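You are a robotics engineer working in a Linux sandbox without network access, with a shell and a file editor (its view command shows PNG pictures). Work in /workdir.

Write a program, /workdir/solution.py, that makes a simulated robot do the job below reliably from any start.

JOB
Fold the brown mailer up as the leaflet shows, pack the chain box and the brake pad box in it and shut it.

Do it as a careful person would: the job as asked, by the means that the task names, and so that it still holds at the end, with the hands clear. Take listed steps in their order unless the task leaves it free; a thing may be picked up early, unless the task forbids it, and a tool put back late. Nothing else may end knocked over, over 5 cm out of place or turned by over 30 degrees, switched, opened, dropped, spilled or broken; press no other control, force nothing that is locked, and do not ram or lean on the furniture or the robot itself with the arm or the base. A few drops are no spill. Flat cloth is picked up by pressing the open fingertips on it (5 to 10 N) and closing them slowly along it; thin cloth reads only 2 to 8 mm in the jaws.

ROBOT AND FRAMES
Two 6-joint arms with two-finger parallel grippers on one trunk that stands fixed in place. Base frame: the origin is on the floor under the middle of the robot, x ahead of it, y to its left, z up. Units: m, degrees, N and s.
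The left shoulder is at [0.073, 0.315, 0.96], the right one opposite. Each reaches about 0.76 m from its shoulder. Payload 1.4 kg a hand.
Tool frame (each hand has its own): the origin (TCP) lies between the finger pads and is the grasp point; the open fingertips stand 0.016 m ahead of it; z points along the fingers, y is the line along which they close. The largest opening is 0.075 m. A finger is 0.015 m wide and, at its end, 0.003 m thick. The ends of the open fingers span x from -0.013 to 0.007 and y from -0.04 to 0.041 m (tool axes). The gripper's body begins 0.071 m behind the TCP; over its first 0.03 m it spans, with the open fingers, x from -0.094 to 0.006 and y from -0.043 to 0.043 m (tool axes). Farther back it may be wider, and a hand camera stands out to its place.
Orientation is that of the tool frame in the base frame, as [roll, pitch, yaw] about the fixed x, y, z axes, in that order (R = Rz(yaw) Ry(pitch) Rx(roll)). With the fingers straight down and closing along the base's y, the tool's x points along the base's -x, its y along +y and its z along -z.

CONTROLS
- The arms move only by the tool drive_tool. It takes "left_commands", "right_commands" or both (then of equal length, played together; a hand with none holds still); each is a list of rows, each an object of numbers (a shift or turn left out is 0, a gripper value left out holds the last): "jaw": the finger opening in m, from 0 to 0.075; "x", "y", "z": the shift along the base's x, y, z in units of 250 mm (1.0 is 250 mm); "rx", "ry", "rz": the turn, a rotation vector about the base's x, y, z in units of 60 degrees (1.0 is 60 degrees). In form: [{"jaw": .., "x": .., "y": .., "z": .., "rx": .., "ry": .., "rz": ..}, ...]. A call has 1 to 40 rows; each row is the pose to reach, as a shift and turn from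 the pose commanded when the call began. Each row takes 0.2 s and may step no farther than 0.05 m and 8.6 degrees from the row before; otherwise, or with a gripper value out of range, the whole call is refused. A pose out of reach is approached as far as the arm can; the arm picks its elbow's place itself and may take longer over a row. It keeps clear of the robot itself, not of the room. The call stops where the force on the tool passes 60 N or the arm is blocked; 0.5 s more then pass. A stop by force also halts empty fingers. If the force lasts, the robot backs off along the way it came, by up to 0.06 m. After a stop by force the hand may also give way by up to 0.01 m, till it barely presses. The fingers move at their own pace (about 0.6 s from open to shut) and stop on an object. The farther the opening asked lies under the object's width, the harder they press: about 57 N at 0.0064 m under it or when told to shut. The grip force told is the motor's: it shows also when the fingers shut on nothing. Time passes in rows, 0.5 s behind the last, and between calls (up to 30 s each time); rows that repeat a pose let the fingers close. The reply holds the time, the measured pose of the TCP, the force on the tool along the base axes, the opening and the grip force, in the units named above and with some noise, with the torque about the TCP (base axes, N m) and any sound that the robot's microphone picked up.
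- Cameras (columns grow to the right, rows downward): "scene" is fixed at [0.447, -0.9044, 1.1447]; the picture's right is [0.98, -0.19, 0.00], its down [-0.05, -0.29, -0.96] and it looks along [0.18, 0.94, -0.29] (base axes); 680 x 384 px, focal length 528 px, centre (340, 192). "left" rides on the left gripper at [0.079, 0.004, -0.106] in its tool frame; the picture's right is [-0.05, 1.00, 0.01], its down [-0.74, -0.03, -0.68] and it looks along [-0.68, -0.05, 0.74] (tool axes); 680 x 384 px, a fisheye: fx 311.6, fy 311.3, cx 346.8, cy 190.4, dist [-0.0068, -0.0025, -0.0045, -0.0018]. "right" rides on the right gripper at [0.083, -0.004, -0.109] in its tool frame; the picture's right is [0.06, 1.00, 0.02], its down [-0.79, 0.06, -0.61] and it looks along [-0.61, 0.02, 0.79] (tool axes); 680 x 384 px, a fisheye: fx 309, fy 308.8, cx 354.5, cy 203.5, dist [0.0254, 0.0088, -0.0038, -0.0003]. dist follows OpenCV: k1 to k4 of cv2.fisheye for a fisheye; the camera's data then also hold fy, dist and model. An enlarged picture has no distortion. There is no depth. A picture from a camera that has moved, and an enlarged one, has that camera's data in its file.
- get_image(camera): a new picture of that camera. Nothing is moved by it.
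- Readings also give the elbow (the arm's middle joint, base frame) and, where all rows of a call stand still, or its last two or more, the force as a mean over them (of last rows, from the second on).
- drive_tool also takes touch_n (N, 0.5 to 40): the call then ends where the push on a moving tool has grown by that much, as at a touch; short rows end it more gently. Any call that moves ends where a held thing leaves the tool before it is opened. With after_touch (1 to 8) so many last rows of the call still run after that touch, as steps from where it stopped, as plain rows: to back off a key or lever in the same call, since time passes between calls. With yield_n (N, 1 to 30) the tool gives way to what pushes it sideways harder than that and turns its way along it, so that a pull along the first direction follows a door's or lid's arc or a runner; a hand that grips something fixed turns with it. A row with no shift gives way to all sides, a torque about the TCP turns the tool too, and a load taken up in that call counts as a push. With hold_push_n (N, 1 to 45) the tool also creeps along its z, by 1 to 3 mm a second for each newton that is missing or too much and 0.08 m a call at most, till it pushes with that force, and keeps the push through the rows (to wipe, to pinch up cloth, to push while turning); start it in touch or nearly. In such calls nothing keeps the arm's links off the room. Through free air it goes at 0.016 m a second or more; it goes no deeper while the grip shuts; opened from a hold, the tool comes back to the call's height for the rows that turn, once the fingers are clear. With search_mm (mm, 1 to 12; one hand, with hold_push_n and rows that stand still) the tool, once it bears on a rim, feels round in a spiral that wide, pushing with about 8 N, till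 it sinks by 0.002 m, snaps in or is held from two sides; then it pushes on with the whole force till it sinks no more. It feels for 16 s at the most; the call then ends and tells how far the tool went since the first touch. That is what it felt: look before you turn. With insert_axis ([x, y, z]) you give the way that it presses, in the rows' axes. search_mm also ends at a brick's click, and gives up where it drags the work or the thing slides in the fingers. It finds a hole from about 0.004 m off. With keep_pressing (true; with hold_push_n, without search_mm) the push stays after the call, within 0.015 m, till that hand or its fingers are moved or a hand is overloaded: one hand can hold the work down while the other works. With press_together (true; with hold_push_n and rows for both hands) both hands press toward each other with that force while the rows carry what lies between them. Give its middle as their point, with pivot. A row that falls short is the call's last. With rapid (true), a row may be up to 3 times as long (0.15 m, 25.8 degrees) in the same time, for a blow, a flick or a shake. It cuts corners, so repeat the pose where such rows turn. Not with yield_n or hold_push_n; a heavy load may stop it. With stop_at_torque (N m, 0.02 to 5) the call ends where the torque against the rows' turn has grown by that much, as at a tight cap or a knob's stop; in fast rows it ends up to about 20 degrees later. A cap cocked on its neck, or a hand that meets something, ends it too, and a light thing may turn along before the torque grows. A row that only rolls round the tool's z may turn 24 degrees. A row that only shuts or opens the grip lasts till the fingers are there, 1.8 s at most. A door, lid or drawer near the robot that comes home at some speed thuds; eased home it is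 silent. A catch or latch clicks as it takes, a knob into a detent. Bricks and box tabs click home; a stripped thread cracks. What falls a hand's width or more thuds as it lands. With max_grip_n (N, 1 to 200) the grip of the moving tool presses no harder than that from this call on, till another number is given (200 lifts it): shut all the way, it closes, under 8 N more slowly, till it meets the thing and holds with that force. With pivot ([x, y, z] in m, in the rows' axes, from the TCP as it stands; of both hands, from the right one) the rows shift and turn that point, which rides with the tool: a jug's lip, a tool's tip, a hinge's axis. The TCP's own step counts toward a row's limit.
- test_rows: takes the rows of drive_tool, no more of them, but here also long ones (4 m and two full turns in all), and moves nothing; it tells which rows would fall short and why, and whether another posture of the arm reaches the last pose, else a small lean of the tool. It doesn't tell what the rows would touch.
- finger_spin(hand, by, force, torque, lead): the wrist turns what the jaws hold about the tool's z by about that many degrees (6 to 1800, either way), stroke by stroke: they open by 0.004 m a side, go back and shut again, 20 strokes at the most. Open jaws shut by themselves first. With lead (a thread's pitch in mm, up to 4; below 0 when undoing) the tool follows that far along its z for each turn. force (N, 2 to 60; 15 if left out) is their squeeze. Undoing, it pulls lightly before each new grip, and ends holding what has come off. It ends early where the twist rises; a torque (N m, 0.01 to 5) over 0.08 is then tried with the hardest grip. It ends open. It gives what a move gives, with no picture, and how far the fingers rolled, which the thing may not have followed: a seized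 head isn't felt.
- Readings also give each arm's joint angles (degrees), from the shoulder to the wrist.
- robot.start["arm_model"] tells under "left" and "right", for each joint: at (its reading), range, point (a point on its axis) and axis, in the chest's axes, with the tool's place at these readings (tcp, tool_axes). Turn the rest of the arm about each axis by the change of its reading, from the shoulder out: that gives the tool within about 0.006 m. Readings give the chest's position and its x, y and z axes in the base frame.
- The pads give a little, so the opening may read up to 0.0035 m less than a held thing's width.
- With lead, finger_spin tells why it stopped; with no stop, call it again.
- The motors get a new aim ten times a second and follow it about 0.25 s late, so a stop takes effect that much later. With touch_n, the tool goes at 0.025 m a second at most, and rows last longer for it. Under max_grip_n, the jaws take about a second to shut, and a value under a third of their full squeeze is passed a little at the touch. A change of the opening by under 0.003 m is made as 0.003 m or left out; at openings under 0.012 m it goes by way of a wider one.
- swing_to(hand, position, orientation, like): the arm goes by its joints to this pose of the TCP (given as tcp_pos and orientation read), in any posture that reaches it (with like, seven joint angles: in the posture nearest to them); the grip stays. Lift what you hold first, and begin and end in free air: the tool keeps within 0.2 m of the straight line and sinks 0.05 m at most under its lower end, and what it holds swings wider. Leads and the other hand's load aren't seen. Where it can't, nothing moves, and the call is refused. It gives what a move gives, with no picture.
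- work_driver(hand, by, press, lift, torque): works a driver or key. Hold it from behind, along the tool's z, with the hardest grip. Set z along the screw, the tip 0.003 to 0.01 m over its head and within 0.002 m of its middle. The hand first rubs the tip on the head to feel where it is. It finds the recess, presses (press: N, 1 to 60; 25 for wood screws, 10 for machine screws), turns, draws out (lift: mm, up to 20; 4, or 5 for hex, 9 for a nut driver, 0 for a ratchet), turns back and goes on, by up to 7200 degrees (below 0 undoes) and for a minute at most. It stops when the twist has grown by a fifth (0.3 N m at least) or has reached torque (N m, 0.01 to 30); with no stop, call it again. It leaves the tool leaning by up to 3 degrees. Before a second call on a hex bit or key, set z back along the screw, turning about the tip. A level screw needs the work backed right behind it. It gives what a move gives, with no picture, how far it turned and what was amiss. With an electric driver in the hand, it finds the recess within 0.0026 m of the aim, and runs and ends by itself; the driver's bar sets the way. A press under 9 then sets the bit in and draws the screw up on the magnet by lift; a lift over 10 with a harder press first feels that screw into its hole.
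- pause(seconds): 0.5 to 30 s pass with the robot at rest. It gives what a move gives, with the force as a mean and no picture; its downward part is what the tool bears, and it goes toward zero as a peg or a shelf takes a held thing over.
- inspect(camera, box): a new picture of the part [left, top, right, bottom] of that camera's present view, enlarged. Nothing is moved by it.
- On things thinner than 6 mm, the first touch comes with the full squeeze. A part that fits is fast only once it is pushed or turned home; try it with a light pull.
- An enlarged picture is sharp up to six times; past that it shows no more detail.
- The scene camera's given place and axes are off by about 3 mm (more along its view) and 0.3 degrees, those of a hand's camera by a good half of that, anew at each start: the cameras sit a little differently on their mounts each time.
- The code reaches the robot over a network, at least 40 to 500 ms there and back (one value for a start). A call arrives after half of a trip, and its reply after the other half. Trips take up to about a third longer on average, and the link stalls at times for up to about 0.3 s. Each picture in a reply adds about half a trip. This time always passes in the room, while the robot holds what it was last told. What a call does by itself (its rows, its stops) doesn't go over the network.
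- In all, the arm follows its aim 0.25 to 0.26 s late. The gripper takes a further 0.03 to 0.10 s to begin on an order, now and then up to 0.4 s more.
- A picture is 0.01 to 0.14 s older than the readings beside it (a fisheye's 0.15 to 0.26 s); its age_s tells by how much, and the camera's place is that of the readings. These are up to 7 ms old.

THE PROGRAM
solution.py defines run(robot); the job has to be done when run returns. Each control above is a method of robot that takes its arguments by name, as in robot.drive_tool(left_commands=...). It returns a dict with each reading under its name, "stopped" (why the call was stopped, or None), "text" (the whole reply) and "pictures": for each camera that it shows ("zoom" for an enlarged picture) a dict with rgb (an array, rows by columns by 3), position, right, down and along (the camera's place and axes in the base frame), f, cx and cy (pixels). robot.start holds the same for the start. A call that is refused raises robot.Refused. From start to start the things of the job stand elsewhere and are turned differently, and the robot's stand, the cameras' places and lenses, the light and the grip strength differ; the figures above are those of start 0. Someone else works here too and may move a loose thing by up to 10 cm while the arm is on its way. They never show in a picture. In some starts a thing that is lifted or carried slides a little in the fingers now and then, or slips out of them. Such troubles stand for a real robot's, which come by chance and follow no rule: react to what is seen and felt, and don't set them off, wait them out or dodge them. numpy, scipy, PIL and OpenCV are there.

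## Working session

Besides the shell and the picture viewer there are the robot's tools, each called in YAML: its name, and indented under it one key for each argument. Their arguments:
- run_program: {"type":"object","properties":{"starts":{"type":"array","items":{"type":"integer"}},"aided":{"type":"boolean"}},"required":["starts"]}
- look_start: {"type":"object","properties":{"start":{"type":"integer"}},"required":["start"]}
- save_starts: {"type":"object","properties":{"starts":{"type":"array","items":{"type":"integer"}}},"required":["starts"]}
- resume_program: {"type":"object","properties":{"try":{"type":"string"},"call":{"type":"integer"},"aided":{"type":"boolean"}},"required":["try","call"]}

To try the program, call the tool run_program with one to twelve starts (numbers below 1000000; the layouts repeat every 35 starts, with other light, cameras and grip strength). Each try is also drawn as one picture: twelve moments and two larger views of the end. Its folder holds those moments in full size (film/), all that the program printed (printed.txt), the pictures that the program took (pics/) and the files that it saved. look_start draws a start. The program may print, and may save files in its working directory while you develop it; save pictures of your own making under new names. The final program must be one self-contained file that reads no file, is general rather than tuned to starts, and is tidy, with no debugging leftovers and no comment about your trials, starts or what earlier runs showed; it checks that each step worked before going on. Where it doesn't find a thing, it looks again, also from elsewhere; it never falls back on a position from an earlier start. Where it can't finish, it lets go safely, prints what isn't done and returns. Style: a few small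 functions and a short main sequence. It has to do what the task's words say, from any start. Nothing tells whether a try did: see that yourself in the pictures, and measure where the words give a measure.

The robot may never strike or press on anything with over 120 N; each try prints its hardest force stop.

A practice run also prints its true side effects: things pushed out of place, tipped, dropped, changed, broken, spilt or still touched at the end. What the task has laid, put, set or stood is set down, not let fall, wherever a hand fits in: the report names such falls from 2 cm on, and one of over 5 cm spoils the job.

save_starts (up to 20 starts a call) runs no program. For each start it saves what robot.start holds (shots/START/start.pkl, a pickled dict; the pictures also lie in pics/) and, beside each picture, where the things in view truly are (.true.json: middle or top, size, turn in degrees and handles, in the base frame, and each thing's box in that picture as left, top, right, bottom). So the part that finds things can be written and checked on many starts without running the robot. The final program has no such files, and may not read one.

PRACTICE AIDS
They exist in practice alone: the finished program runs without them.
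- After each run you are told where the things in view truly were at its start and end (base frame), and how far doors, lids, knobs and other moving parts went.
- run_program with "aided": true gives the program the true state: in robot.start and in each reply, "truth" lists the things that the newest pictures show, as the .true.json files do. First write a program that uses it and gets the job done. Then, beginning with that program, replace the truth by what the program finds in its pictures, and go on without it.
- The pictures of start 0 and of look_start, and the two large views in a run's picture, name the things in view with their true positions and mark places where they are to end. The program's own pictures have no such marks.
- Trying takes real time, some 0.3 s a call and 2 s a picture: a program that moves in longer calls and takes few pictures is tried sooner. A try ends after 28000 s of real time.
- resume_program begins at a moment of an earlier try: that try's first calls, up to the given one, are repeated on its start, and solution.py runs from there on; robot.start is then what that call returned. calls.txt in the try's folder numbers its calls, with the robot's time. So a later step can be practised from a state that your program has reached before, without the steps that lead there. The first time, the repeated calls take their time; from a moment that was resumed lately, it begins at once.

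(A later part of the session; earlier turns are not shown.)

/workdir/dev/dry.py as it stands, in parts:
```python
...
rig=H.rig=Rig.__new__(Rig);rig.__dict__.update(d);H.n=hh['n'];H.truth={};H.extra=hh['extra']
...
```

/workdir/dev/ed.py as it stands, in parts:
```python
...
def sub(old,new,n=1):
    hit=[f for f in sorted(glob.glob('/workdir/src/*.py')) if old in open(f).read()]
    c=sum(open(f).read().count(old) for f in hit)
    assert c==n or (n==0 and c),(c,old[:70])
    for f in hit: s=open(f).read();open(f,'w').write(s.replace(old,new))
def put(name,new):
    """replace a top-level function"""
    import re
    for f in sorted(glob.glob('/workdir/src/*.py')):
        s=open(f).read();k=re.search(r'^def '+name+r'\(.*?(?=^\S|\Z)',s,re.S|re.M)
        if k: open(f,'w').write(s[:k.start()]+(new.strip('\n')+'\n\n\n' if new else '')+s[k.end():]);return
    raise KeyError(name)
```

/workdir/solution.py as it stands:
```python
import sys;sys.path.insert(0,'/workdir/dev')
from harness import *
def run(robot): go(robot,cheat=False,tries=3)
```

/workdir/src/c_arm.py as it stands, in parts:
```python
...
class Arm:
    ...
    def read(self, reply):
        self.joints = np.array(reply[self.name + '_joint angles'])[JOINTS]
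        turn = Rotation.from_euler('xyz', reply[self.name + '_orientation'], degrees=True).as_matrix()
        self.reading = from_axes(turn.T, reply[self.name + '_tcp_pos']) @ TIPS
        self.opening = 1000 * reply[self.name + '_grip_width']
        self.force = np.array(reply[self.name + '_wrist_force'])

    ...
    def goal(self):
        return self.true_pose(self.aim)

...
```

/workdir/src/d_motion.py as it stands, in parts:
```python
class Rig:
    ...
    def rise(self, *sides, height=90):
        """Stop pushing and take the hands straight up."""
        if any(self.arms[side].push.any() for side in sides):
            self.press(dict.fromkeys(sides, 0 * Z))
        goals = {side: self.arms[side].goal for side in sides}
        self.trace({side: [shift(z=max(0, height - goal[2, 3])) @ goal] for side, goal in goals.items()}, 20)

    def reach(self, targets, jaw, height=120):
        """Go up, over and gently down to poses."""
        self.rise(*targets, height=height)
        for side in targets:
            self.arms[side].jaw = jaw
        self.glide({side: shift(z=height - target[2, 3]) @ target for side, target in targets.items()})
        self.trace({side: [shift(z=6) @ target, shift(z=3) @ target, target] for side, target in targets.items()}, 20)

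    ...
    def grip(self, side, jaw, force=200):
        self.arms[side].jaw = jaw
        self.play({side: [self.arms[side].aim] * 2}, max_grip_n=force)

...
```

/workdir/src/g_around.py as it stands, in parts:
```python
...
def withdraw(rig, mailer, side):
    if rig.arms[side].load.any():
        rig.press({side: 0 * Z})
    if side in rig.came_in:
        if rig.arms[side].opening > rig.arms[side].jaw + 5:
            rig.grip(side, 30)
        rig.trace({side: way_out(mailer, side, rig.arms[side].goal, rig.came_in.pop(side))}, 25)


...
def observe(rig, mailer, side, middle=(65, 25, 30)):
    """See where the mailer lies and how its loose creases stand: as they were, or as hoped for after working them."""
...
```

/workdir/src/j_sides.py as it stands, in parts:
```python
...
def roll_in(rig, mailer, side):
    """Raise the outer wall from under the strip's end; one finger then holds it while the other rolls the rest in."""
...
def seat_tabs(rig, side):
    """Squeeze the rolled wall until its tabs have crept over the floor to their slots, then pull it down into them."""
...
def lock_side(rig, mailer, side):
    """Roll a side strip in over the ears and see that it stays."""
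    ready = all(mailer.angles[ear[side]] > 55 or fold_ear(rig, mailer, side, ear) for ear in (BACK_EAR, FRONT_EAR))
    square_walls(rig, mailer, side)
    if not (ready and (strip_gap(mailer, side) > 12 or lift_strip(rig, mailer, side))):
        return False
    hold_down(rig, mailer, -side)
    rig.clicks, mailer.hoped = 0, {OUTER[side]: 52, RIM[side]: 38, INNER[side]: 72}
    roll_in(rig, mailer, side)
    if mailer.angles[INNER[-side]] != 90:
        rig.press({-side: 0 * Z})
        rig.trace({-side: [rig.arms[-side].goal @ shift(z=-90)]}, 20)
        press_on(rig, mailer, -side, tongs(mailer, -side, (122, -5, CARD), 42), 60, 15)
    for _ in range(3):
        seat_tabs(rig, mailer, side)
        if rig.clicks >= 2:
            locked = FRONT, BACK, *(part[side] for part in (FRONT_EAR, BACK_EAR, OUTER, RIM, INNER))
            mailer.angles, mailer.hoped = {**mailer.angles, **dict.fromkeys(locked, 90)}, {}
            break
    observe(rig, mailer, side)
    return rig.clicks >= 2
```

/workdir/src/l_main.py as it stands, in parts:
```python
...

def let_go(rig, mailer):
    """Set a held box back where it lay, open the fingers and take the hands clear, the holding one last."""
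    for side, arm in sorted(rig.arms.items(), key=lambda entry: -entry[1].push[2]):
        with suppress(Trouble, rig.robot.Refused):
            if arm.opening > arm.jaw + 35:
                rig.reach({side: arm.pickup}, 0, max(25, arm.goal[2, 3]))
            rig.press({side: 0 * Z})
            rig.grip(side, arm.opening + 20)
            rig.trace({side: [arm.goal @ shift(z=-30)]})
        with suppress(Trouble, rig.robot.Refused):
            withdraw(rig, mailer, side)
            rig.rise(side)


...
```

```bash
cd /workdir && cat dev/ed.py dev/harness.py dev/build.py dev/lg dev/tr dev/st; cat dev/dry.py
```

```text
import glob
def sub(old,new,n=1):
    hit=[f for f in sorted(glob.glob('/workdir/src/*.py')) if old in open(f).read()]
    c=sum(open(f).read().count(old) for f in hit)
    assert c==n or (n==0 and c),(c,old[:70])
    for f in hit: s=open(f).read();open(f,'w').write(s.replace(old,new))
def put(name,new):
    """replace a top-level function"""
    import re
    for f in sorted(glob.glob('/workdir/src/*.py')):
        s=open(f).read();k=re.search(r'^def '+name+r'\(.*?(?=^\S|\Z)',s,re.S|re.M)
        if k: open(f,'w').write(s[:k.start()]+(new.strip('\n')+'\n\n\n' if new else '')+s[k.end():]);return
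    raise KeyError(name)
import sys,pickle,time,glob,os,copy
sys.path.insert(0,'/workdir/dev');import build;build.load(globals())
np.set_printoptions(precision=1,suppress=True,linewidth=220)
SHORT=lambda n:''.join(w[0] for w in n.replace('brown mailer ','').split())
class H: old={}
def autotrace(name,r):
    if not getattr(H,'m',None) or not hasattr(H,'G'): return
    fr=sys._getframe(2);st=[]
    while fr:
        n=fr.f_code.co_name
        if n not in('call','play','g','<lambda>','<module>','_run_code','_run_module_as_main','run'): st.append(n)
        fr=fr.f_back
    old=H.old;ch=[]
    new={SHORT(n):t['now'] for n,t in H.truth.items() if 'now' in t}
    if 'brown mailer' in H.truth:
        p=true_place();new['tilt']=H.truth['brown mailer'].get('tilt',0)
        if abs(p-old.get('M',0)).max()>1.6: old['M']=p;ch.append(f'M{p.round().astype(int)}')
    for k,v in new.items():
        if abs(v-old.get(k,0))>1.5: old[k]=v;ch.append(f'{k}={v:.0f}')
    F=inv(H.m.frame);hs=[]
    if 'left_joint angles' in r:
        for a in H.rig.arms.values():
            a.read(r);P=(F@a.hand)[:3,3]
            if norm(np.r_[P,a.opening]-old.get(a.name,0))>1:
                old[a.name]=np.r_[P,a.opening];hs.append(f"{a.name[0].upper()}{P.round().astype(int)} e{(F@(a.hand-a.goal))[:3,3].round().astype(int)} p{(F[:3,:3]@a.load).round().astype(int)} w{a.opening:.0f}")
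    with open('trace.txt','a') as f: f.write(re.sub(r' +',' ',f"#{H.n} {'/'.join(st[::-1][-3:])} {' '.join(hs)} | {' '.join(ch)}\n").replace('[ ','[').replace(' p[0 0 0]',''))
def autock(r):
    if not getattr(H,'m',None) or not hasattr(H,'G') or 'left_joint angles' not in r: return
    for a in H.rig.arms.values(): a.read(r)
    key=np.r_[H.t,H.rig.arms[LEFT].joints,H.rig.arms[RIGHT].joints]
    d={k:v for k,v in H.rig.__dict__.items() if k!='robot'}
    with open('ck.pkl','ab') as f: pickle.dump((key,d,H.m,{k:getattr(H,k,None) for k in('n','G','scene','z0','extra','old','step')}),f)
def stream(f):
    with open(f,'rb') as g:
        while g.peek(1): yield pickle.load(g)
class Proxy:
    def __init__(s,robot): s._r=robot; s.start=robot.start; s.Refused=robot.Refused; H.n=0; H.last=robot.start; H.truth={}; H.shots=0;s.note(robot.start)
    def note(s,r):
        if 'time_s' in r: H.t=r['time_s']
        H.truth={t['name'].replace('lid wing','wing'):t for t in r.get('truth',[])}
    def __getattr__(s,name):
        f=getattr(s._r,name)
        def g(**kw):
            r=f(**kw); H.n+=1; H.last=r; s.note(r); autotrace(name,r); autock(r)
            if name in('drive_tool','pause','swing_to'):
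                extra=[l for l in r['text'].split('\n') if not l.startswith(('left_','right_','chest','time_s','left joints','right joints','stops so far')) and l.strip()]
                if extra: open('trace.txt','a').write(f'#{H.n} x >> '+' | '.join(extra)[:160]+'\n');note(f'  >>#{H.n} '+' | '.join(extra)[:200].replace('leant on something, up to','leant').replace('out of reach, approached as far as the arm can','OOR'))
            return r
        return g
_look=Rig.look
def look(self,side):
    v=_look(self,side);v.n=H.n
    m=getattr(H,'m',None)
    pickle.dump(dict(pic=v.picture,arm=v.arm,truth=H.truth,old=dict(H.old),G=getattr(H,'G',None),m=m,ask=getattr(H,'ask',None),step=getattr(H,'step',-1),by=sys._getframe(1).f_code.co_name),open(f'v{H.n:04d}.pkl','wb'))
    return v
Rig.look=look
def tpose(t): return lying(*1000*np.array(t['centre'][:2]),t['yaw'])
def flat(T): return np.r_[T[:2,3],bearing(T[:,0])]
def true_place(name='brown mailer'):
    return flat(H.G@tpose(H.truth[name]))
def sync(m=None,angles=True):
    m=m or H.m
    if 'brown mailer' in H.truth: m.place=true_place()
    for n,t in H.truth.items():
        k=n.replace('brown mailer ','')
        if angles and k in m.angles and 'now' in t: m.angles[k]=t['now']
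def state():
    out=''
    if 'brown mailer' in H.truth: out=f"M{flat(inv(H.m.frame)@lying(*true_place()))}"+(f" tilt{H.truth['brown mailer']['tilt']}" if H.truth['brown mailer'].get('tilt') else '')
    return out+' '+' '.join(f"{SHORT(n)}={t['now']:.0f}" for n,t in sorted(H.truth.items()) if abs(t.get('now',0))>.5)
def log(msg,*sides):
    F=inv(H.m.frame);o=[]
    for s in sides:
        a=H.rig.arms[s];o.append(f"{a.name[0]}{(F@a.hand)[:3,3]} e{(F@(a.hand-a.goal))[:3,3]} F{(F[:3,:3]@a.force).round().astype(int)} w{a.opening:.1f}")
    print(f'#{H.n} {msg}',*o,state())
def mark(name): print(f'CK {name} call {H.n} t={H.t}')
def begin(robot):
    p=Proxy(robot)
    if robot.start['time_s']>1:
        rig=Rig.__new__(Rig);rig.robot=p;H.rig=rig
        key=np.r_[H.t,np.array(robot.start['left_joint angles'])[JOINTS],np.array(robot.start['right_joint angles'])[JOINTS]]
        C=[pickle.load(open(f,'rb')) for f in glob.glob('/workdir/ck/*.pkl') if abs(float(os.path.basename(f).split('_')[0])-H.t)<20]
        for f in sorted(glob.glob('/workdir/runs/*/ck.pkl'))[::-1]:
            if any(norm(c[0]-key)<.2 for c in C): break
            C+=[c for c in stream(f) if abs(c[0][0]-H.t)<5]
        k,d,H.m,h=min(C[::-1],key=lambda c:norm(c[0]-key));print('resume mismatch',norm(k-key).round(2))
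        rig.__dict__.update(d)
        for a,b in h.items(): setattr(H,a,b)
        N=[int(l.split()[0]) for f in sorted(glob.glob('/workdir/runs/*/calls.txt')) for l in open(f) if l.split()[1:2]==[f'{H.t:.1f}'] and abs(int(l.split()[0])-H.n)<4]
        if N: H.n=N[-1]
        for a in rig.arms.values():
            if not hasattr(a,'push'): a.push=a.load=np.zeros(3)
        return rig,H.m
    rig=H.rig=Rig(p);H.scene={k:v for k,v in robot.start['pictures']['scene'].items() if k!='rgb'};H.m=None
    m,sights=survey(rig);H.m=m;H.sights=sights;H.G=np.eye(4);H.z0=740
    if 'brown mailer' in H.truth: H.G=m.frame@inv(tpose(H.truth['brown mailer']));H.z0=1000*H.truth['brown mailer']['foot_top_z'][0]
    E=np.array([(m.frame@c@inv(v.arm.mount)-v.placed(v.arm.errors)@inv(v.arm.mount))[:3,3] for v,c,w in sights])
    note('survey',len(sights),m.place,'res',E.std(0).round(2).tolist(),'G',flat(H.G),'cpu',round(time.process_time()))
    return rig,m
def save(im,msg=''):
    im=np.ascontiguousarray(im[...,::-1]).astype('uint8'); cv2.putText(im,f'{H.shots} {msg}',(5,20),0,.6,(0,255,255),2); cv2.imwrite(f's{H.shots:03d}.png',im); H.shots+=1
def shot(msg='',P=(0,20,50),half=150):
    sc=H.scene;d=(carry(inv(H.G)@H.m.frame,P)+H.z0*Z)/1000-sc['position'];z=d@sc['along'];u=sc['cx']+sc['f']*(d@sc['right'])/z;v=sc['cy']+sc['f']*(d@sc['down'])/z;w=sc['f']*half/1000/z
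    save(H.rig.robot.inspect(camera='scene',box=[u-w,v-w,u+w,v+w])['pictures']['zoom']['rgb'],msg)
def peek(side,msg=''): save(H.rig.look(side).picture['rgb'],msg)
import re
def row_to(side,T):
    arm=H.rig.arms[side];q,mg=arm.solve(T,arm.aim);tcp=arm.chain(q)[0]@inv(TIPS);b=arm.order@inv(TIPS)
    return dict(zip(('x','y','z','rx','ry','rz','jaw'),map(float,(*(tcp-b)[:3,3]/250,*untwist(tcp@inv(b))[3:]/60,min(arm.jaw,75)/1000))))
def probe(side,T):
    t=H.rig.robot.test_rows(**{H.rig.arms[side].name+'_commands':[row_to(side,T)]})['text']
    k=re.search(r'short by ([\d.]+) m',t)
    return (1000*float(k.group(1)) if k else 0),t
def zoom(side,P,half=40,msg=''):
    v=_look(H.rig,side);W=carry(H.m.frame,P);u=v.pixels(W);w=310*half/norm(W-v.camera[:3,3])
    save(H.rig.robot.inspect(camera=v.arm.name,box=[u[0]-w*1.7,u[1]-w,u[0]+w*1.7,u[1]+w])['pictures']['zoom']['rgb'],msg)
def ang(*names): return [next((t['now'] for n,t in H.truth.items() if SHORT(n)==k and 'now' in t),np.nan) for k in names]
def tab(msg,s='r'):
    a=ang(s+'ow',s+'wt',s+'iw');p=H.m.spot(INNER[1],(226.3,0,1.5),dict(zip((OUTER[1],RIM[1],INNER[1]),np.nan_to_num(a))))
    print(H.n,msg,a,ang('fw','bw'),f'tab {p[0]:.2f} {p[2]:.2f}')

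def note(*a):
    with open('log.txt','a') as f: print(*a,file=f)
def true_angle(n): return H.truth.get('brown mailer '+n,{}).get('now',H.old.get(SHORT(n),0)) if n!=FLOOR else H.old.get('tilt',0)
_observe=observe
def observe(rig,m,side,*a,**k):
    expected=dict(m.hoped);H.ask=(H.n,expected);n0=H.n;err=''
    try: _observe(rig,m,side,*a,**k)
    except Trouble as e:
        if not H.cheat: note('  observe failed');raise
        err='FAILED';m.angles.update(expected);m.hoped={}
    if 'brown mailer' in H.truth:
        loose=[n for n,v in m.angles.items() if v%90 or n in expected]
        note(f'  #{H.n} see{(m.place-true_place()).round(1)}',*[f'{SHORT(n)}={m.angles[n]:.0f}/{true_angle(n):.0f}' for n in loose],err)
        if H.cheat:
            if not true_angle(FLOOR): m.place=true_place()
            for n in loose: m.angles[n]=true_angle(n)+1e-3
def go(robot,until=99,cheat=False,tries=2,first=None):
    rig,m=begin(robot);H.cheat=cheat;m.__dict__.setdefault('hoped',{})
    for i in range(first if first is not None else getattr(H,'step',None) or 0,min(until,len(STEPS))):
        what,step,*args=STEPS[i];H.step=i;autock(H.last);note(f'S{i} @{H.n} {what}');H.tries=0
        def logged(*a):
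            H.tries+=1
            if H.tries>max(tries,4*(i<3)): raise StopIteration
            try: ok=step(*a)
            except (Trouble,rig.robot.Refused) as e: note(f'  trouble @{H.n}',str(e)[:150]);shot(f'S{i}');raise
            if not ok and step is not square_blank: note(f'  not done @{H.n}',m.place,state());shot(f'S{i}')
            return ok
        try: attempt(rig,m,what,logged,*args)
        except (Trouble,StopIteration) as e: print(f'FAILED S{i} {what} @{H.n}',e);return
    H.step=i+1;autock(H.last);print(f'reached S{i+1} @{H.n}')
import glob
def source(): return ''.join(open(f).read() for f in sorted(glob.glob('/workdir/src/*.py')))
def load(g):
    for f in sorted(glob.glob('/workdir/src/*.py')): exec(compile(open(f).read(),f,'exec'),g)
#!/usr/bin/env python
import sys,glob,re
n=sys.argv[1] if len(sys.argv)>1 and sys.argv[1]!='-' else sorted(glob.glob('/workdir/runs/*'))[-1].split('/')[-1][:3]
first=int(sys.argv[2]) if len(sys.argv)>2 else 0
for d in sorted(glob.glob(f'/workdir/runs/{n}*')):
    o=['\n==',d.split('/')[-1]];last={};on=True;prev=''
    for l in open(d+'/log.txt'):
        l=re.sub(r' +',' ',l.strip()).replace('[ ','[').replace(' ]',']')
        if l.startswith('survey'): continue
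        if l[0]=='S': on=int(l.split()[0][1:])>=first;l=''.join(l.split()[:2])
        k=re.match(r'(#\d+) see\[(.*)\](.*)',l)
        if k:
            e=[float(x) for x in k[2].split()];a=[]
            for w in k[3].split():
                if '=' not in w: a.append(w);continue
                nm,v=w.split('=');s,t=map(float,v.split('/'))
                if abs(s-t)>(2.5 if nm in('fw','bw') else 7) or abs(t-last.get(nm,-99))>3: a.append(w);last[nm]=t
            if max(map(abs,e))>3: a.append(str([round(x) for x in e]).replace(' ',''))
            l=' '.join([k[1]]+a) if a else ''
        if l.startswith('>>'):
            key=re.sub(r'[\d.]+','',l)[:30]
            l=l[:110] if key!=prev or 'heard' in l else l.split()[0];prev=key
        if l and on: o.append(l[:170])
    print(*o,end='')
print()
#!/bin/bash
# tr [first last] : trace lines of the newest run that changed something
d=$(ls -d /workdir/runs/* | tail -1); [ -n "$3" ] && d=/workdir/runs/$3
cut -d' ' -f1,3- $d/trace.txt | grep -v '^#[0-9]* | $' | awk -v a=${1:-0} -v b=${2:-99999} '{n=substr($1,2)+0; if(n>=a&&n<=b)print}'
#!/bin/bash
# st first last run : only the true changes
/workdir/dev/tr $1 $2 $3 | sed -E 's/^#([0-9]+) .*>> (.{0,22}).*/#\1 |\2/; s/^#([0-9]+).*\| ?(.*)/\1:\2/' | grep -vE ':$' | tr '\n' ' '; echo
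"""python dry.py CALL : dry-run solution.py from the newest checkpoint with that call number (kinematics only)"""
import sys,os;os.chdir('/tmp');sys.path.insert(0,'/workdir/dev')
import chk,harness as h
from harness import *
if '/' in sys.argv[1]:
    r,c=sys.argv[1].split('/');k,d,H.m,hh=[e for e in stream(glob.glob(f'/workdir/runs/{r}*/ck.pkl')[0]) if e[3]['n']<=int(c)][-1]
else: f=max(glob.glob(f'/workdir/ck/*_{sys.argv[1]}_*.pkl'),key=os.path.getmtime);k,d,H.m,hh=pickle.load(open(f,'rb'))
rig=H.rig=Rig.__new__(Rig);rig.__dict__.update(d);H.n=hh['n'];H.truth={};H.extra=hh['extra']
H.t=0
rig.robot=type('R',(),dict(Refused=KeyError))
for a in rig.arms.values():
    if not hasattr(a,'push'): a.push=a.load=np.zeros(3)
if len(sys.argv)>2: H.m.place=np.array(eval(sys.argv[2]),float)
seen={};chk.ARMS.update(rig.arms)
def where():
    fr=sys._getframe(2);st=[]
    while fr:
        if fr.f_code.co_name not in('play','<module>','<lambda>','run','go','attempt','logged'): st.append(f'{fr.f_code.co_name}:{fr.f_lineno}')
        fr=fr.f_back
    return '/'.join(st[::-1][:3])
_step=Arm.step_to
def step_to(a,aim):
    _step(a,aim);a.joints=aim;a.reading=shift(*.8*a.load)@a.chain(aim)[0];a.opening=max(a.jaw,getattr(H,'held',0))
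    T=a.correction(aim)@a.order;P=carry(T,chk.BODY[::3]);o=rig.arms[-a.side]
    vals={'platform':np.maximum(P[:,0]-172,P[:,2]-118).min()-8,'mat':carry(a.goal,np.vstack([chk.hand_pts(a.jaw),chk.BODY[::3]]))[:,2].min()-6,'arms':chk.gap(T,o.correction(o.aim)@o.order)-50 if norm(T[:3,3]-o.goal[:3,3])<330 else 99,'motors':chk.armgap(a.side,a.goal,aim,o.goal,o.aim)[0]-8,
          'J3':aim[2]-60,'limit':min((aim-a.range[:,0]).min(),(a.range[:,1]-aim).min())-8}
    fr=sys._getframe(1);names=set()
    while fr: names.add(fr.f_code.co_name);fr=fr.f_back
    free=names&{'approach','withdraw','glide','rise','reach'}
    if norm(a.goal[:2,3]-H.m.place[:2])<330:
        F=H.m.folds();W=np.vstack([carry(H.m.frame@F[n],P[::5]) for n,P in chk.PTS.items()]);N=np.concatenate([[n]*len(P[::5]) for n,P in chk.PTS.items()])
        for k,d in chk.arm_sdf(a.side,a.goal,aim,W,a.opening)[0].items():
            if k=='fing':
                if not free: continue
                d=np.where(carry(inv(a.goal),W)[:,2]>-12,99,d)
            vals[chk.SHORT(N[d.argmin()])+':'+k]=d.min()-1.5-6
    for n,v in vals.items():
        if v<0: key=(where(),a.name,n);seen[key]=min(v,seen.get(key,0))
Arm.step_to=step_to
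def call(s,*a,**k): H.n+=1;s.clicks+=2*(sys._getframe(3).f_code.co_name=='seat_tabs');return dict(stopped=None,text='')
Rig.call=call
h.begin=lambda r:(rig,H.m)
for n in('tab','zoom','shot','mark','peek','sync','log'): setattr(h,n,lambda *a,**k:None)
Rig.look=lambda s,side:None
h.fit_mailer=lambda m,*a:(m,1);h.holds_box=h.autock=lambda *a:None;h.note=lambda *a:"trouble" in a[0] and print(*a);h.search_blank=lambda v:H.m.place;H.last=None
BOX=eval(os.environ.get('BOX','((400,380,80),(400,-350,90))'))
h.spot_box=lambda v,name,floor=0:H.m.place if floor else np.array(BOX[name!=CHAIN],float)
h.sync=h.shot=lambda *a:None
for k,v in dict(came_in={},clicks=0).items(): rig.__dict__.setdefault(k,v)
if not hasattr(H.m,'mat'): H.m.mat=np.array([(280,-300),(280,300),(780,300),(780,-300.)])
H.step=hh.get('step');H.held=8
g={};exec(compile(open('/workdir/solution.py').read(),'solution.py','exec'),g)
try: g['run'](None)
finally:
    out={}
    for (w,a,n),v in seen.items():
        if v<-float(os.environ.get("THR",3)): d=out.setdefault(w.split("/")[0]+" "+a[0],{});d[n]=min(round(v),d.get(n,0))
    for k,d in out.items(): print(k,*[f"{n}{v}" for n,v in d.items()])
    print('calls',H.n)
```

```bash
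cd /workdir/dev && python - <<'E'
from ed import *
f='/workdir/src/j_sides.py';s=open(f).read()
i=s.index("    rig.clicks, mailer.hoped = 0,")
s=s[:i]+'''    mailer.hoped = {OUTER[side]: 52, RIM[side]: 48, INNER[side]: 60}  # where it springs to unless it locks
    roll_in(rig, mailer, side)
    if seat_tabs(rig, side):
        locked = FRONT, BACK, *(part[side] for part in (FRONT_EAR, BACK_EAR, OUTER, RIM, INNER))
        mailer.angles, mailer.hoped = {**mailer.angles, **dict.fromkeys(locked, 90)}, {}
    observe(rig, mailer, side)
    return mailer.angles[INNER[side]] == 90


'''
open(f,'w').write(s)
put('let_go','''
def let_go(rig, mailer):
    """Set a held box back where it lay and take the hands clear, the holding one last."""
    for side, arm in sorted(rig.arms.items(), key=lambda entry: -entry[1].push[2]):
        with suppress(Trouble, rig.robot.Refused):
            if arm.opening > arm.jaw + 35:
                rig.reach({side: arm.pickup}, 0, max(25, arm.goal[2, 3]))
                rig.grip(side, 75)
            withdraw(rig, mailer, side)
            rig.rise(side)
''')
sub("if rig.arms[side].opening > rig.arms[side].jaw + 5:","if rig.arms[side].jaw + 1.5 < rig.arms[side].opening < 30:")
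s=open('dry.py').read().replace("sys._getframe(3).f_code.co_name=='seat_tabs'","sys._getframe(2).f_code.co_name=='seat_tabs'");open('dry.py','w').write(s)
E
cat /workdir/solution.py; grep -ohE ' w[0-9]+ ' /workdir/runs/073_start13/trace.txt | sort | uniq -c | sort -k2.2n | head -20 | tr '\n' ' '
time THR=5 python dry.py 070_start31/92 "(331,26,-104)"; THR=5 python dry.py 073_start13/505
```

```text
import sys;sys.path.insert(0,'/workdir/dev')
from harness import *
def run(robot): go(robot,cheat=False,tries=3)
      1  w11        1  w14        1  w15        1  w18        1  w74        2  w10        3  w20        3  w62        4  w2        4  w32        4  w41        6  w25        6  w26        6  w51        7  w43        8  w24        9  w31        9  w63       10  w29       11  w46  reached S19 @516
raise_front:68 l fl:fing-10
lock_side:113 l lwt:fing-10
lock_side:113 r rwt:fing-10
pack_box:130 l low:fing-7
fold_wing:20 r row:fing-7
fold_wing:20 l low:fing-7
fold_flap:34 r rw:body-12
fold_flap:36 r rw:body-9
shut_lid:61 r tf:body-16
shut_lid:71 l l:fing-15 tf:fing-15
calls 516
reached S19 @621
fold_wing:20 r row:fing-7
fold_wing:19 r rw:fing-7
fold_wing:20 l low:fing-7
fold_flap:34 r rw:body-12
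fold_flap:36 r rw:body-9
shut_lid:61 r tf:body-16
shut_lid:71 l l:fing-15 tf:fing-15
calls 621
real	0m25.124s
user	0m23.911s
sys	0m0.166s
```

run_program:
  starts: [0,10,31,13,7,24]
  aided: true

```text
start 0: the program ran to its end; ended at 1013 s after 485 calls; force stops 1, the hardest at 73 N; side effects: none; picture: runs/075_start0/film.png
truly, at the start (base frame, m): brown mailer middle [0.47, 0.157, 0.738], turned -68.0 degrees; chain box middle [0.553, 0.412, 0.746], turned -140.0 degrees; brown mailer inside top [0.474, 0.158, 0.739], turned -68.0 degrees; brake pad box middle [0.516, -0.217, 0.746], turned 149.0 degrees; brown mailer left inner wall middle [0.397, 0.337, 0.738], turned to 0.0 degrees (shut 90.0, open 0.0); brown mailer left wall top middle [0.41, 0.305, 0.738], turned to 0.0 degrees (shut 90.0, open 0.0); brown mailer left outer wall middle [0.423, 0.273, 0.738], turned to -0.0 degrees (shut 90.0, open 0.0); brown mailer left front ear middle [0.349, 0.23, 0.738], turned to -0.0 degrees (shut 90.0, open 0.0); brown mailer left back ear middle [0.505, 0.294, 0.738], turned to 0.0 degrees (shut 90.0, open 0.0)
truly, at the end (base frame, m): brown mailer middle [0.423, -0.019, 0.738], turned -84.0 degrees; chain box middle [0.553, 0.412, 0.746], turned -140.0 degrees; brown mailer inside top [0.427, -0.018, 0.739], turned -84.0 degrees; brake pad box middle [0.472, -0.34, 0.746], turned -91.0 degrees; brown mailer left lid wing middle [0.467, 0.092, 0.854], turned to 1.0 degrees (shut 90.0, open 0.0); brown mailer left wall top middle [0.413, 0.071, 0.802], turned to 81.1 degrees (shut 90.0, open 0.0); brown mailer right lid wing middle [0.484, -0.117, 0.854], turned to 17.2 degrees (shut 90.0, open 0.0); brown mailer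 left outer wall middle [0.412, 0.074, 0.77], turned to 89.6 degrees (shut 90.0, open 0.0); brown mailer left front ear middle [0.382, 0.068, 0.769], turned to 89.5 degrees (shut 90.0, open 0.0); brown mailer left inner wall middle [0.413, 0.067, 0.771], turned to 98.4 degrees (shut 90.0, open 0.0); brown mailer left back ear middle [0.444, 0.074, 0.769], turned to 89.5 degrees (shut 90.0, open 0.0); brown mailer tuck flap middle [0.481, -0.012, 0.934], turned to -0.4 degrees (shut 90.0, open 0.0); brown mailer lid middle [0.479, -0.012, 0.853], turned to 1.0 degrees (shut 90.0, open 0.0); brown mailer right front ear middle [0.402, -0.114, 0.769], turned to 84.8 degrees (shut 90.0, open 0.0); brown mailer right back ear middle [0.464, -0.108, 0.769], turned to 82.6 degrees (shut 90.0, open 0.0); brown mailer right wall top middle [0.44, -0.177, 0.738], turned to -0.1 degrees (shut 90.0, open 0.0)
truly, parts that move: brown mailer left inner wall turns from 90 (shut) to 0 (open) degrees: 0 at the start, 0 to 111.2 on the way, 98.4 at the end; brown mailer left wall top turns from 90 (shut) to 0 (open) degrees: 0 at the start, 0 to 92 on the way, 81.1 at the end; brown mailer left outer wall turns from 90 (shut) to 0 (open) degrees: -0 at the start, -1.5 to 92.6 on the way, 89.6 at the end; brown mailer left front ear turns from 90 (shut) to 0 (open) degrees: -0 at the start, -13.1 to 146.8 on the way, 89.5 at the end; brown mailer left back ear turns from 90 (shut) to 0 (open) degrees: 0 at the start, -10.9 to 142 on the way, 89.5 at the end; brown mailer front wall turns from 90 (shut) to 0 (open) degrees: 0 at the start, -0.1 to 141.2 on the way, 88 at the end; brown mailer right front ear turns from 90 (shut) to 0 (open) degrees: -0 at the start, -13.1 to 142.9 on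 the way, 84.8 at the end; brown mailer right outer wall turns from 90 (shut) to 0 (open) degrees: -0 at the start, -0 to 2.6 on the way, 0.1 at the end
FAILED S12 locking the right inner wall @485

start 10: the program ran to its end; ended at 1041 s after 505 calls; force stops 1, the hardest at 70 N; side effects: none; picture: runs/075_start10/film.png
truly, at the start (base frame, m): brown mailer middle [0.331, 0.026, 0.742], turned -104.0 degrees; chain box middle [0.27, 0.413, 0.75], turned -180.0 degrees; brown mailer inside top [0.335, 0.025, 0.743], turned -104.0 degrees; brake pad box middle [0.413, -0.234, 0.749], turned 34.0 degrees; brown mailer left inner wall middle [0.379, 0.214, 0.742], turned to 0.0 degrees (shut 90.0, open 0.0); brown mailer left wall top middle [0.371, 0.181, 0.742], turned to 0.0 degrees (shut 90.0, open 0.0); brown mailer left front ear middle [0.278, 0.157, 0.742], turned to -0.0 degrees (shut 90.0, open 0.0); brown mailer left outer wall middle [0.362, 0.147, 0.742], turned to -0.0 degrees (shut 90.0, open 0.0); brown mailer left back ear middle [0.441, 0.115, 0.742], turned to 0.0 degrees (shut 90.0, open 0.0); brown mailer right front ear middle [0.222, -0.063, 0.742], turned to -0.0 degrees (shut 90.0, open 0.0); brown mailer right outer wall middle [0.3, -0.095, 0.742], turned to -0.0 degrees (shut 90.0, open 0.0); brown mailer right wall top middle [0.292, -0.129, 0.742], turned to 0.0 degrees (shut 90.0, open 0.0); brown mailer right inner wall middle [0.283, -0.162, 0.742], turned to 0.0 degrees (shut 90.0, open 0.0); brown mailer front wall middle [0.249, 0.047, 0.742], turned to 0.0 degrees (shut 90.0, open 0.0); brown mailer right back ear middle [0.385, -0.105, 0.742], turned to 0.0 degrees (shut 90.0, open 0.0);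 brown mailer back wall middle [0.414, 0.005, 0.742], turned to -0.0 degrees (shut 90.0, open 0.0)
truly, at the end (base frame, m): brown mailer middle [0.419, 0.01, 0.742], turned -90.0 degrees; chain box middle [0.27, 0.413, 0.75], turned -180.0 degrees; brown mailer inside top [0.423, 0.01, 0.743], turned -90.0 degrees; brake pad box middle [0.344, -0.333, 0.749], turned 90.0 degrees; brown mailer left lid wing middle [0.478, 0.116, 0.857], turned to 0.9 degrees (shut 90.0, open 0.0); brown mailer left wall top middle [0.419, 0.1, 0.805], turned to 84.4 degrees (shut 90.0, open 0.0); brown mailer right lid wing middle [0.456, -0.078, 0.858], turned to 75.6 degrees (shut 90.0, open 0.0); brown mailer left outer wall middle [0.419, 0.104, 0.774], turned to 89.6 degrees (shut 90.0, open 0.0); brown mailer left inner wall middle [0.419, 0.097, 0.775], turned to 94.9 degrees (shut 90.0, open 0.0); brown mailer tuck flap middle [0.483, 0.01, 0.937], turned to -0.9 degrees (shut 90.0, open 0.0); brown mailer right inner wall middle [0.42, -0.137, 0.824], turned to -25.8 degrees (shut 90.0, open 0.0); brown mailer lid middle [0.479, 0.01, 0.857], turned to -0.7 degrees (shut 90.0, open 0.0); brown mailer right wall top middle [0.42, -0.125, 0.793], turned to 43.1 degrees (shut 90.0, open 0.0); brown mailer right front ear middle [0.389, -0.081, 0.772], turned to 86.2 degrees (shut 90.0, open 0.0); brown mailer front wall middle [0.365, 0.01, 0.773], turned to 89.9 degrees (shut 90.0, open 0.0); brown mailer right outer wall middle [0.42, -0.104, 0.766], turned to 48.7 degrees (shut 90.0, open 0.0)
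truly, parts that move: brown mailer left inner wall turns from 90 (shut) to 0 (open) degrees: 0 at the start, -1.6 to 112.2 on the way, 94.9 at the end; brown mailer left wall top turns from 90 (shut) to 0 (open) degrees: 0 at the start, -0.2 to 86.9 on the way, 84.4 at the end; brown mailer left front ear turns from 90 (shut) to 0 (open) degrees: -0 at the start, -19.5 to 142.3 on the way, 89.5 at the end; brown mailer left outer wall turns from 90 (shut) to 0 (open) degrees: -0 at the start, -1.4 to 91.7 on the way, 89.6 at the end; brown mailer left back ear turns from 90 (shut) to 0 (open) degrees: 0 at the start, -11.6 to 138.8 on the way, 89.5 at the end; brown mailer right front ear turns from 90 (shut) to 0 (open) degrees: -0 at the start, -19.5 to 143.5 on the way, 86.2 at the end; brown mailer right outer wall turns from 90 (shut) to 0 (open) degrees: -0 at the start, -0 to 91.3 on the way, 48.7 at the end; brown mailer right wall top turns from 90 (shut) to 0 (open) degrees: 0 at the start, -23.3 to 79.4 on the way, 43.1 at the end
FAILED S12 locking the right inner wall @505

start 31: the program ran to its end; ended at 1204 s after 525 calls; force stops 1, the hardest at 73 N; side effects: none; picture: runs/075_start31/film.png
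truly, at the start (base frame, m): brown mailer middle [0.4, -0.008, 0.734], turned -179.0 degrees; chain box middle [0.373, 0.236, 0.742], turned -19.0 degrees; brown mailer inside top [0.4, -0.012, 0.736], turned -179.0 degrees; brake pad box middle [0.348, -0.402, 0.74], turned 125.0 degrees; brown mailer lid middle [0.404, -0.177, 0.734], turned to -0.0 degrees (shut 90.0, open 0.0); brown mailer right lid wing middle [0.298, -0.18, 0.734], turned to 0.0 degrees (shut 90.0, open 0.0); brown mailer back wall middle [0.402, -0.094, 0.734], turned to -0.0 degrees (shut 90.0, open 0.0); brown mailer tuck flap middle [0.405, -0.257, 0.734], turned to -0.0 degrees (shut 90.0, open 0.0); brown mailer right back ear middle [0.288, -0.094, 0.734], turned to 0.0 degrees (shut 90.0, open 0.0); brown mailer left lid wing middle [0.509, -0.175, 0.734], turned to 0.0 degrees (shut 90.0, open 0.0); brown mailer left back ear middle [0.516, -0.09, 0.734], turned to 0.0 degrees (shut 90.0, open 0.0); brown mailer right outer wall middle [0.275, -0.01, 0.734], turned to -0.0 degrees (shut 90.0, open 0.0); brown mailer right wall top middle [0.24, -0.011, 0.734], turned to -0.0 degrees (shut 90.0, open 0.0); brown mailer right inner wall middle [0.206, -0.012, 0.734], turned to -0.0 degrees (shut 90.0, open 0.0); brown mailer left outer wall middle [0.525, -0.005, 0.734], turned to -0.0 degrees (shut 90.0, open 0.0); brown mailer front wall middle [0.398, 0.077, 0.734], turned to 0.0 degrees (shut 90.0, open 0.0)
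truly, at the end (base frame, m): brown mailer middle [0.439, 0.101, 0.734], turned -99.0 degrees; chain box middle [0.342, 0.362, 0.742], turned -90.0 degrees; brown mailer inside top [0.443, 0.101, 0.736], turned -99.0 degrees; brake pad box middle [0.348, -0.402, 0.74], turned 125.0 degrees; brown mailer left wall top middle [0.453, 0.191, 0.798], turned to 81.5 degrees (shut 90.0, open 0.0); brown mailer left inner wall middle [0.453, 0.187, 0.767], turned to 97.8 degrees (shut 90.0, open 0.0); brown mailer front wall middle [0.385, 0.11, 0.765], turned to 88.1 degrees (shut 90.0, open 0.0); brown mailer left lid wing middle [0.513, 0.196, 0.85], turned to 1.1 degrees (shut 90.0, open 0.0); brown mailer left outer wall middle [0.454, 0.194, 0.766], turned to 89.6 degrees (shut 90.0, open 0.0); brown mailer lid middle [0.497, 0.092, 0.849], turned to -0.6 degrees (shut 90.0, open 0.0); brown mailer left back ear middle [0.484, 0.186, 0.765], turned to 89.5 degrees (shut 90.0, open 0.0); brown mailer tuck flap middle [0.501, 0.092, 0.93], turned to -0.9 degrees (shut 90.0, open 0.0); brown mailer right inner wall middle [0.416, -0.047, 0.816], turned to -6.1 degrees (shut 90.0, open 0.0); brown mailer back wall middle [0.494, 0.093, 0.766], turned to 87.9 degrees (shut 90.0, open 0.0); brown mailer right lid wing middle [0.461, 0.01, 0.851], turned to 77.6 degrees (shut 90.0, open 0.0); brown mailer right wall top middle [0.418, -0.032, 0.786], turned to 19.3 degrees (shut 90.0, open 0.0)
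truly, parts that move: brown mailer lid turns from 90 (shut) to 0 (open) degrees: -0 at the start, -8.1 to 6.8 on the way, -0.6 at the end; brown mailer right lid wing turns from 90 (shut) to 0 (open) degrees: 0 at the start, 0 to 137 on the way, 77.6 at the end; brown mailer back wall turns from 90 (shut) to 0 (open) degrees: -0 at the start, -0 to 139.9 on the way, 87.9 at the end; brown mailer tuck flap turns from 90 (shut) to 0 (open) degrees: -0 at the start, -8.6 to 0.1 on the way, -0.9 at the end; brown mailer right back ear turns from 90 (shut) to 0 (open) degrees: 0 at the start, -7.8 to 136 on the way, 89.3 at the end; brown mailer left lid wing turns from 90 (shut) to 0 (open) degrees: 0 at the start, -1.7 to 2.7 on the way, 1.1 at the end; brown mailer left back ear turns from 90 (shut) to 0 (open) degrees: 0 at the start, -7.8 to 139.4 on the way, 89.5 at the end; brown mailer right outer wall turns from 90 (shut) to 0 (open) degrees: -0 at the start, -0 to 90.5 on the way, 88.6 at the end
FAILED S12 locking the right inner wall @525 locking the right inner wall failed: the mailer does not look as it should

start 13: the program ran to its end; ended at 1079 s after 499 calls; force stops 2, the hardest at 66 N; side effects: none; picture: runs/075_start13/film.png
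truly, at the start (base frame, m): brown mailer middle [0.421, 0.018, 0.748], turned -94.0 degrees; chain box middle [0.41, 0.432, 0.756], turned -71.0 degrees; brown mailer inside top [0.425, 0.018, 0.749], turned -94.0 degrees; brake pad box middle [0.425, -0.266, 0.754], turned -121.0 degrees; brown mailer right front ear middle [0.329, -0.089, 0.748], turned to -0.0 degrees (shut 90.0, open 0.0); brown mailer front wall middle [0.336, 0.024, 0.748], turned to 0.0 degrees (shut 90.0, open 0.0); brown mailer right outer wall middle [0.412, -0.107, 0.748], turned to -0.0 degrees (shut 90.0, open 0.0); brown mailer right wall top middle [0.409, -0.141, 0.748], turned to 0.0 degrees (shut 90.0, open 0.0); brown mailer right inner wall middle [0.407, -0.176, 0.748], turned to 0.0 degrees (shut 90.0, open 0.0); brown mailer left front ear middle [0.346, 0.138, 0.748], turned to -0.0 degrees (shut 90.0, open 0.0); brown mailer right back ear middle [0.497, -0.102, 0.748], turned to 0.0 degrees (shut 90.0, open 0.0); brown mailer left wall top middle [0.434, 0.177, 0.748], turned to 0.0 degrees (shut 90.0, open 0.0); brown mailer left outer wall middle [0.431, 0.143, 0.748], turned to -0.0 degrees (shut 90.0, open 0.0); brown mailer left inner wall middle [0.436, 0.212, 0.748], turned to 0.0 degrees (shut 90.0, open 0.0); brown mailer back wall middle [0.507, 0.011, 0.748], turned to -0.0 degrees (shut 90.0, open 0.0); brown mailer left back ear middle [0.514, 0.125, 0.748], turned to 0.0 degrees (shut 90.0, open 0.0)
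truly, at the end (base frame, m): brown mailer middle [0.425, -0.024, 0.748], turned -86.0 degrees; chain box middle [0.41, 0.432, 0.756], turned -71.0 degrees; brown mailer inside top [0.429, -0.024, 0.749], turned -86.0 degrees; brake pad box middle [0.339, -0.333, 0.754], turned -91.0 degrees; brown mailer left lid wing middle [0.475, 0.084, 0.863], turned to 1.1 degrees (shut 90.0, open 0.0); brown mailer right lid wing middle [0.483, -0.125, 0.863], turned to 15.9 degrees (shut 90.0, open 0.0); brown mailer left wall top middle [0.419, 0.066, 0.811], turned to 79.7 degrees (shut 90.0, open 0.0); brown mailer left outer wall middle [0.419, 0.069, 0.779], turned to 89.6 degrees (shut 90.0, open 0.0); brown mailer left front ear middle [0.388, 0.064, 0.779], turned to 89.5 degrees (shut 90.0, open 0.0); brown mailer left inner wall middle [0.42, 0.062, 0.781], turned to 99.5 degrees (shut 90.0, open 0.0); brown mailer left back ear middle [0.451, 0.068, 0.778], turned to 89.5 degrees (shut 90.0, open 0.0); brown mailer tuck flap middle [0.484, -0.02, 0.943], turned to -0.9 degrees (shut 90.0, open 0.0); brown mailer right front ear middle [0.4, -0.119, 0.779], turned to 83.6 degrees (shut 90.0, open 0.0); brown mailer right back ear middle [0.463, -0.115, 0.778], turned to 82.1 degrees (shut 90.0, open 0.0); brown mailer lid middle [0.482, -0.02, 0.863], turned to 0.9 degrees (shut 90.0, open 0.0); brown mailer right wall top middle [0.436, -0.184, 0.748], turned to -0.1 degrees (shut 90.0, open 0.0)
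truly, parts that move: brown mailer right front ear turns from 90 (shut) to 0 (open) degrees: -0 at the start, -13.3 to 141.2 on the way, 83.6 at the end; brown mailer front wall turns from 90 (shut) to 0 (open) degrees: 0 at the start, 0 to 141.3 on the way, 88 at the end; brown mailer right outer wall turns from 90 (shut) to 0 (open) degrees: -0 at the start, -0.4 to 2.6 on the way, 0.1 at the end; brown mailer right wall top turns from 90 (shut) to 0 (open) degrees: 0 at the start, -0.3 to 6.6 on the way, -0.1 at the end; brown mailer right inner wall turns from 90 (shut) to 0 (open) degrees: 0 at the start, 0 to 5.4 on the way, 0 at the end; brown mailer left front ear turns from 90 (shut) to 0 (open) degrees: -0 at the start, -13.3 to 145.8 on the way, 89.5 at the end; brown mailer right back ear turns from 90 (shut) to 0 (open) degrees: 0 at the start, -10.5 to 138.7 on the way, 82.1 at the end; brown mailer left wall top turns from 90 (shut) to 0 (open) degrees: 0 at the start, -0.4 to 92 on the way, 79.7 at the end
FAILED S12 locking the right inner wall @499

start 7: the program ran to its end; ended at 1360 s after 635 calls; force stops 1, the hardest at 69 N; side effects: brake pad box was let fall 3 cm into its place; picture: runs/075_start7/film.png
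truly, at the start (base frame, m): brown mailer middle [0.392, -0.135, 0.734], turned -43.0 degrees; chain box middle [0.402, 0.237, 0.742], turned -143.0 degrees; brown mailer inside top [0.394, -0.133, 0.735], turned -43.0 degrees; brake pad box middle [0.435, -0.438, 0.741], turned 167.0 degrees; brown mailer left inner wall middle [0.25, -0.002, 0.734], turned to -0.0 degrees (shut 90.0, open 0.0); brown mailer left wall top middle [0.275, -0.026, 0.734], turned to -0.0 degrees (shut 90.0, open 0.0); brown mailer left outer wall middle [0.301, -0.05, 0.734], turned to -0.0 degrees (shut 90.0, open 0.0); brown mailer left back ear middle [0.367, 0.004, 0.734], turned to 0.0 degrees (shut 90.0, open 0.0); brown mailer left lid wing middle [0.431, 0.06, 0.734], turned to 0.0 degrees (shut 90.0, open 0.0); brown mailer left front ear middle [0.251, -0.119, 0.734], turned to -0.0 degrees (shut 90.0, open 0.0); brown mailer back wall middle [0.45, -0.073, 0.734], turned to -0.0 degrees (shut 90.0, open 0.0); brown mailer lid middle [0.508, -0.012, 0.734], turned to -0.0 degrees (shut 90.0, open 0.0); brown mailer front wall middle [0.333, -0.197, 0.734], turned to 0.0 degrees (shut 90.0, open 0.0); brown mailer tuck flap middle [0.563, 0.046, 0.734], turned to -0.0 degrees (shut 90.0, open 0.0); brown mailer right back ear middle [0.532, -0.152, 0.734], turned to 0.0 degrees (shut 90.0, open 0.0); brown mailer right front ear middle [0.417, -0.275, 0.734], turned to -0.0 degrees (shut 90.0, open 0.0)
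truly, at the end (base frame, m): brown mailer middle [0.408, 0.168, 0.734], turned -76.0 degrees; chain box middle [0.423, 0.169, 0.745], turned 103.0 degrees; brown mailer inside top [0.412, 0.169, 0.735], turned -76.0 degrees; brake pad box middle [0.432, 0.031, 0.741], turned -73.0 degrees; brown mailer left lid wing middle [0.437, 0.284, 0.85], turned to 1.1 degrees (shut 90.0, open 0.0); brown mailer left wall top middle [0.387, 0.256, 0.797], turned to 83.1 degrees (shut 90.0, open 0.0); brown mailer right wall top middle [0.43, 0.081, 0.797], turned to 85.3 degrees (shut 90.0, open 0.0); brown mailer left outer wall middle [0.386, 0.259, 0.766], turned to 89.6 degrees (shut 90.0, open 0.0); brown mailer left inner wall middle [0.387, 0.252, 0.767], turned to 96.2 degrees (shut 90.0, open 0.0); brown mailer right outer wall middle [0.43, 0.077, 0.766], turned to 89.6 degrees (shut 90.0, open 0.0); brown mailer right lid wing middle [0.459, 0.101, 0.85], turned to 100.9 degrees (shut 90.0, open 0.0); brown mailer left back ear middle [0.416, 0.263, 0.764], turned to 89.5 degrees (shut 90.0, open 0.0); brown mailer right inner wall middle [0.429, 0.084, 0.767], turned to 95.0 degrees (shut 90.0, open 0.0); brown mailer right back ear middle [0.459, 0.088, 0.764], turned to 89.5 degrees (shut 90.0, open 0.0); brown mailer tuck flap middle [0.466, 0.182, 0.93], turned to -0.8 degrees (shut 90.0, open 0.0); brown mailer lid middle [0.463, 0.182, 0.849], turned to -1.1 degrees (shut 90.0, open 0.0)
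truly, parts that move: brown mailer left inner wall turns from 90 (shut) to 0 (open) degrees: -0 at the start, -1.3 to 111.9 on the way, 96.2 at the end; brown mailer left wall top turns from 90 (shut) to 0 (open) degrees: -0 at the start, -0.4 to 86.8 on the way, 83.1 at the end; brown mailer left outer wall turns from 90 (shut) to 0 (open) degrees: -0 at the start, -1.5 to 92.4 on the way, 89.6 at the end; brown mailer left back ear turns from 90 (shut) to 0 (open) degrees: 0 at the start, -10.3 to 141 on the way, 89.5 at the end; brown mailer left lid wing turns from 90 (shut) to 0 (open) degrees: 0 at the start, 0 to 2.6 on the way, 1.1 at the end; brown mailer left front ear turns from 90 (shut) to 0 (open) degrees: -0 at the start, -12.8 to 145 on the way, 89.5 at the end; brown mailer back wall turns from 90 (shut) to 0 (open) degrees: -0 at the start, -0 to 141.1 on the way, 89.3 at the end; brown mailer lid turns from 90 (shut) to 0 (open) degrees: -0 at the start, -8.5 to 5.7 on the way, -1.1 at the end
FAILED S15 folding the left wing @635

start 24: the program ran to its end; ended at 672 s after 287 calls; force stops 0; side effects: none; picture: runs/075_start24/film.png
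truly, at the start (base frame, m): brown mailer middle [0.466, 0.01, 0.749], turned -93.0 degrees; chain box middle [0.536, 0.38, 0.757], turned -96.0 degrees; brown mailer inside top [0.47, 0.009, 0.75], turned -93.0 degrees; brake pad box middle [0.469, -0.284, 0.756], turned 110.0 degrees; brown mailer left front ear middle [0.387, 0.127, 0.749], turned to -0.0 degrees (shut 90.0, open 0.0); brown mailer left wall top middle [0.473, 0.169, 0.749], turned to 0.0 degrees (shut 90.0, open 0.0); brown mailer left inner wall middle [0.474, 0.204, 0.749], turned to 0.0 degrees (shut 90.0, open 0.0); brown mailer left outer wall middle [0.471, 0.134, 0.749], turned to -0.0 degrees (shut 90.0, open 0.0); brown mailer right front ear middle [0.377, -0.1, 0.749], turned to -0.0 degrees (shut 90.0, open 0.0); brown mailer front wall middle [0.381, 0.013, 0.749], turned to 0.0 degrees (shut 90.0, open 0.0); brown mailer right outer wall middle [0.46, -0.115, 0.749], turned to -0.0 degrees (shut 90.0, open 0.0); brown mailer right wall top middle [0.459, -0.15, 0.749], turned to 0.0 degrees (shut 90.0, open 0.0); brown mailer right inner wall middle [0.457, -0.184, 0.749], turned to 0.0 degrees (shut 90.0, open 0.0); brown mailer left back ear middle [0.555, 0.12, 0.749], turned to 0.0 degrees (shut 90.0, open 0.0); brown mailer right back ear middle [0.545, -0.108, 0.749], turned to 0.0 degrees (shut 90.0, open 0.0); brown mailer back wall middle [0.551, 0.006, 0.749], turned to -0.0 degrees (shut 90.0, open 0.0)
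truly, at the end (base frame, m): brown mailer middle [0.428, 0.006, 0.764], turned -88.0 degrees; chain box middle [0.536, 0.38, 0.757], turned -96.0 degrees; brown mailer inside top [0.433, 0.006, 0.765], turned -88.0 degrees; brake pad box middle [0.377, -0.333, 0.756], turned -89.0 degrees; brown mailer left front ear middle [0.375, 0.118, 0.81], turned to -12.2 degrees (shut 90.0, open 0.0); brown mailer left inner wall middle [0.422, 0.2, 0.765], turned to -0.0 degrees (shut 90.0, open 0.0); brown mailer left wall top middle [0.423, 0.166, 0.764], turned to 0.1 degrees (shut 90.0, open 0.0); brown mailer left outer wall middle [0.424, 0.131, 0.764], turned to 0.1 degrees (shut 90.0, open 0.0); brown mailer right front ear middle [0.383, -0.109, 0.81], turned to -12.2 degrees (shut 90.0, open 0.0); brown mailer front wall middle [0.384, 0.005, 0.81], turned to 87.0 degrees (shut 90.0, open 0.0); brown mailer left back ear middle [0.506, 0.123, 0.749], turned to 0.1 degrees (shut 90.0, open 0.0); brown mailer right outer wall middle [0.433, -0.119, 0.764], turned to 0.0 degrees (shut 90.0, open 0.0); brown mailer right wall top middle [0.434, -0.154, 0.764], turned to 0.0 degrees (shut 90.0, open 0.0); brown mailer right inner wall middle [0.435, -0.188, 0.764], turned to -0.0 degrees (shut 90.0, open 0.0); brown mailer left lid wing middle [0.592, 0.117, 0.749], turned to 0.1 degrees (shut 90.0, open 0.0); brown mailer back wall middle [0.512, 0.009, 0.749], turned to 16.4 degrees (shut 90.0, open 0.0)
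truly, parts that move: brown mailer left front ear turns from 90 (shut) to 0 (open) degrees: -0 at the start, -25.9 to 0.5 on the way, -12.2 at the end; brown mailer left wall top turns from 90 (shut) to 0 (open) degrees: 0 at the start, 0 to 0.1 on the way, 0.1 at the end; brown mailer left inner wall turns from 90 (shut) to 0 (open) degrees: 0 at the start, 0 to 0 on the way, -0 at the end; brown mailer left outer wall turns from 90 (shut) to 0 (open) degrees: -0 at the start, -0 to 1.6 on the way, 0.1 at the end; brown mailer right front ear turns from 90 (shut) to 0 (open) degrees: -0 at the start, -25.9 to 1 on the way, -12.2 at the end; brown mailer front wall turns from 90 (shut) to 0 (open) degrees: 0 at the start, 0 to 145.7 on the way, 87 at the end; brown mailer right outer wall turns from 90 (shut) to 0 (open) degrees: -0 at the start, -0 to 0.8 on the way, 0 at the end; brown mailer right wall top turns from 90 (shut) to 0 (open) degrees: 0 at the start, 0 to 0.1 on the way, 0 at the end
FAILED S5 raising the front wall @287 raising the front wall failed: the mailer does not look as it should
```

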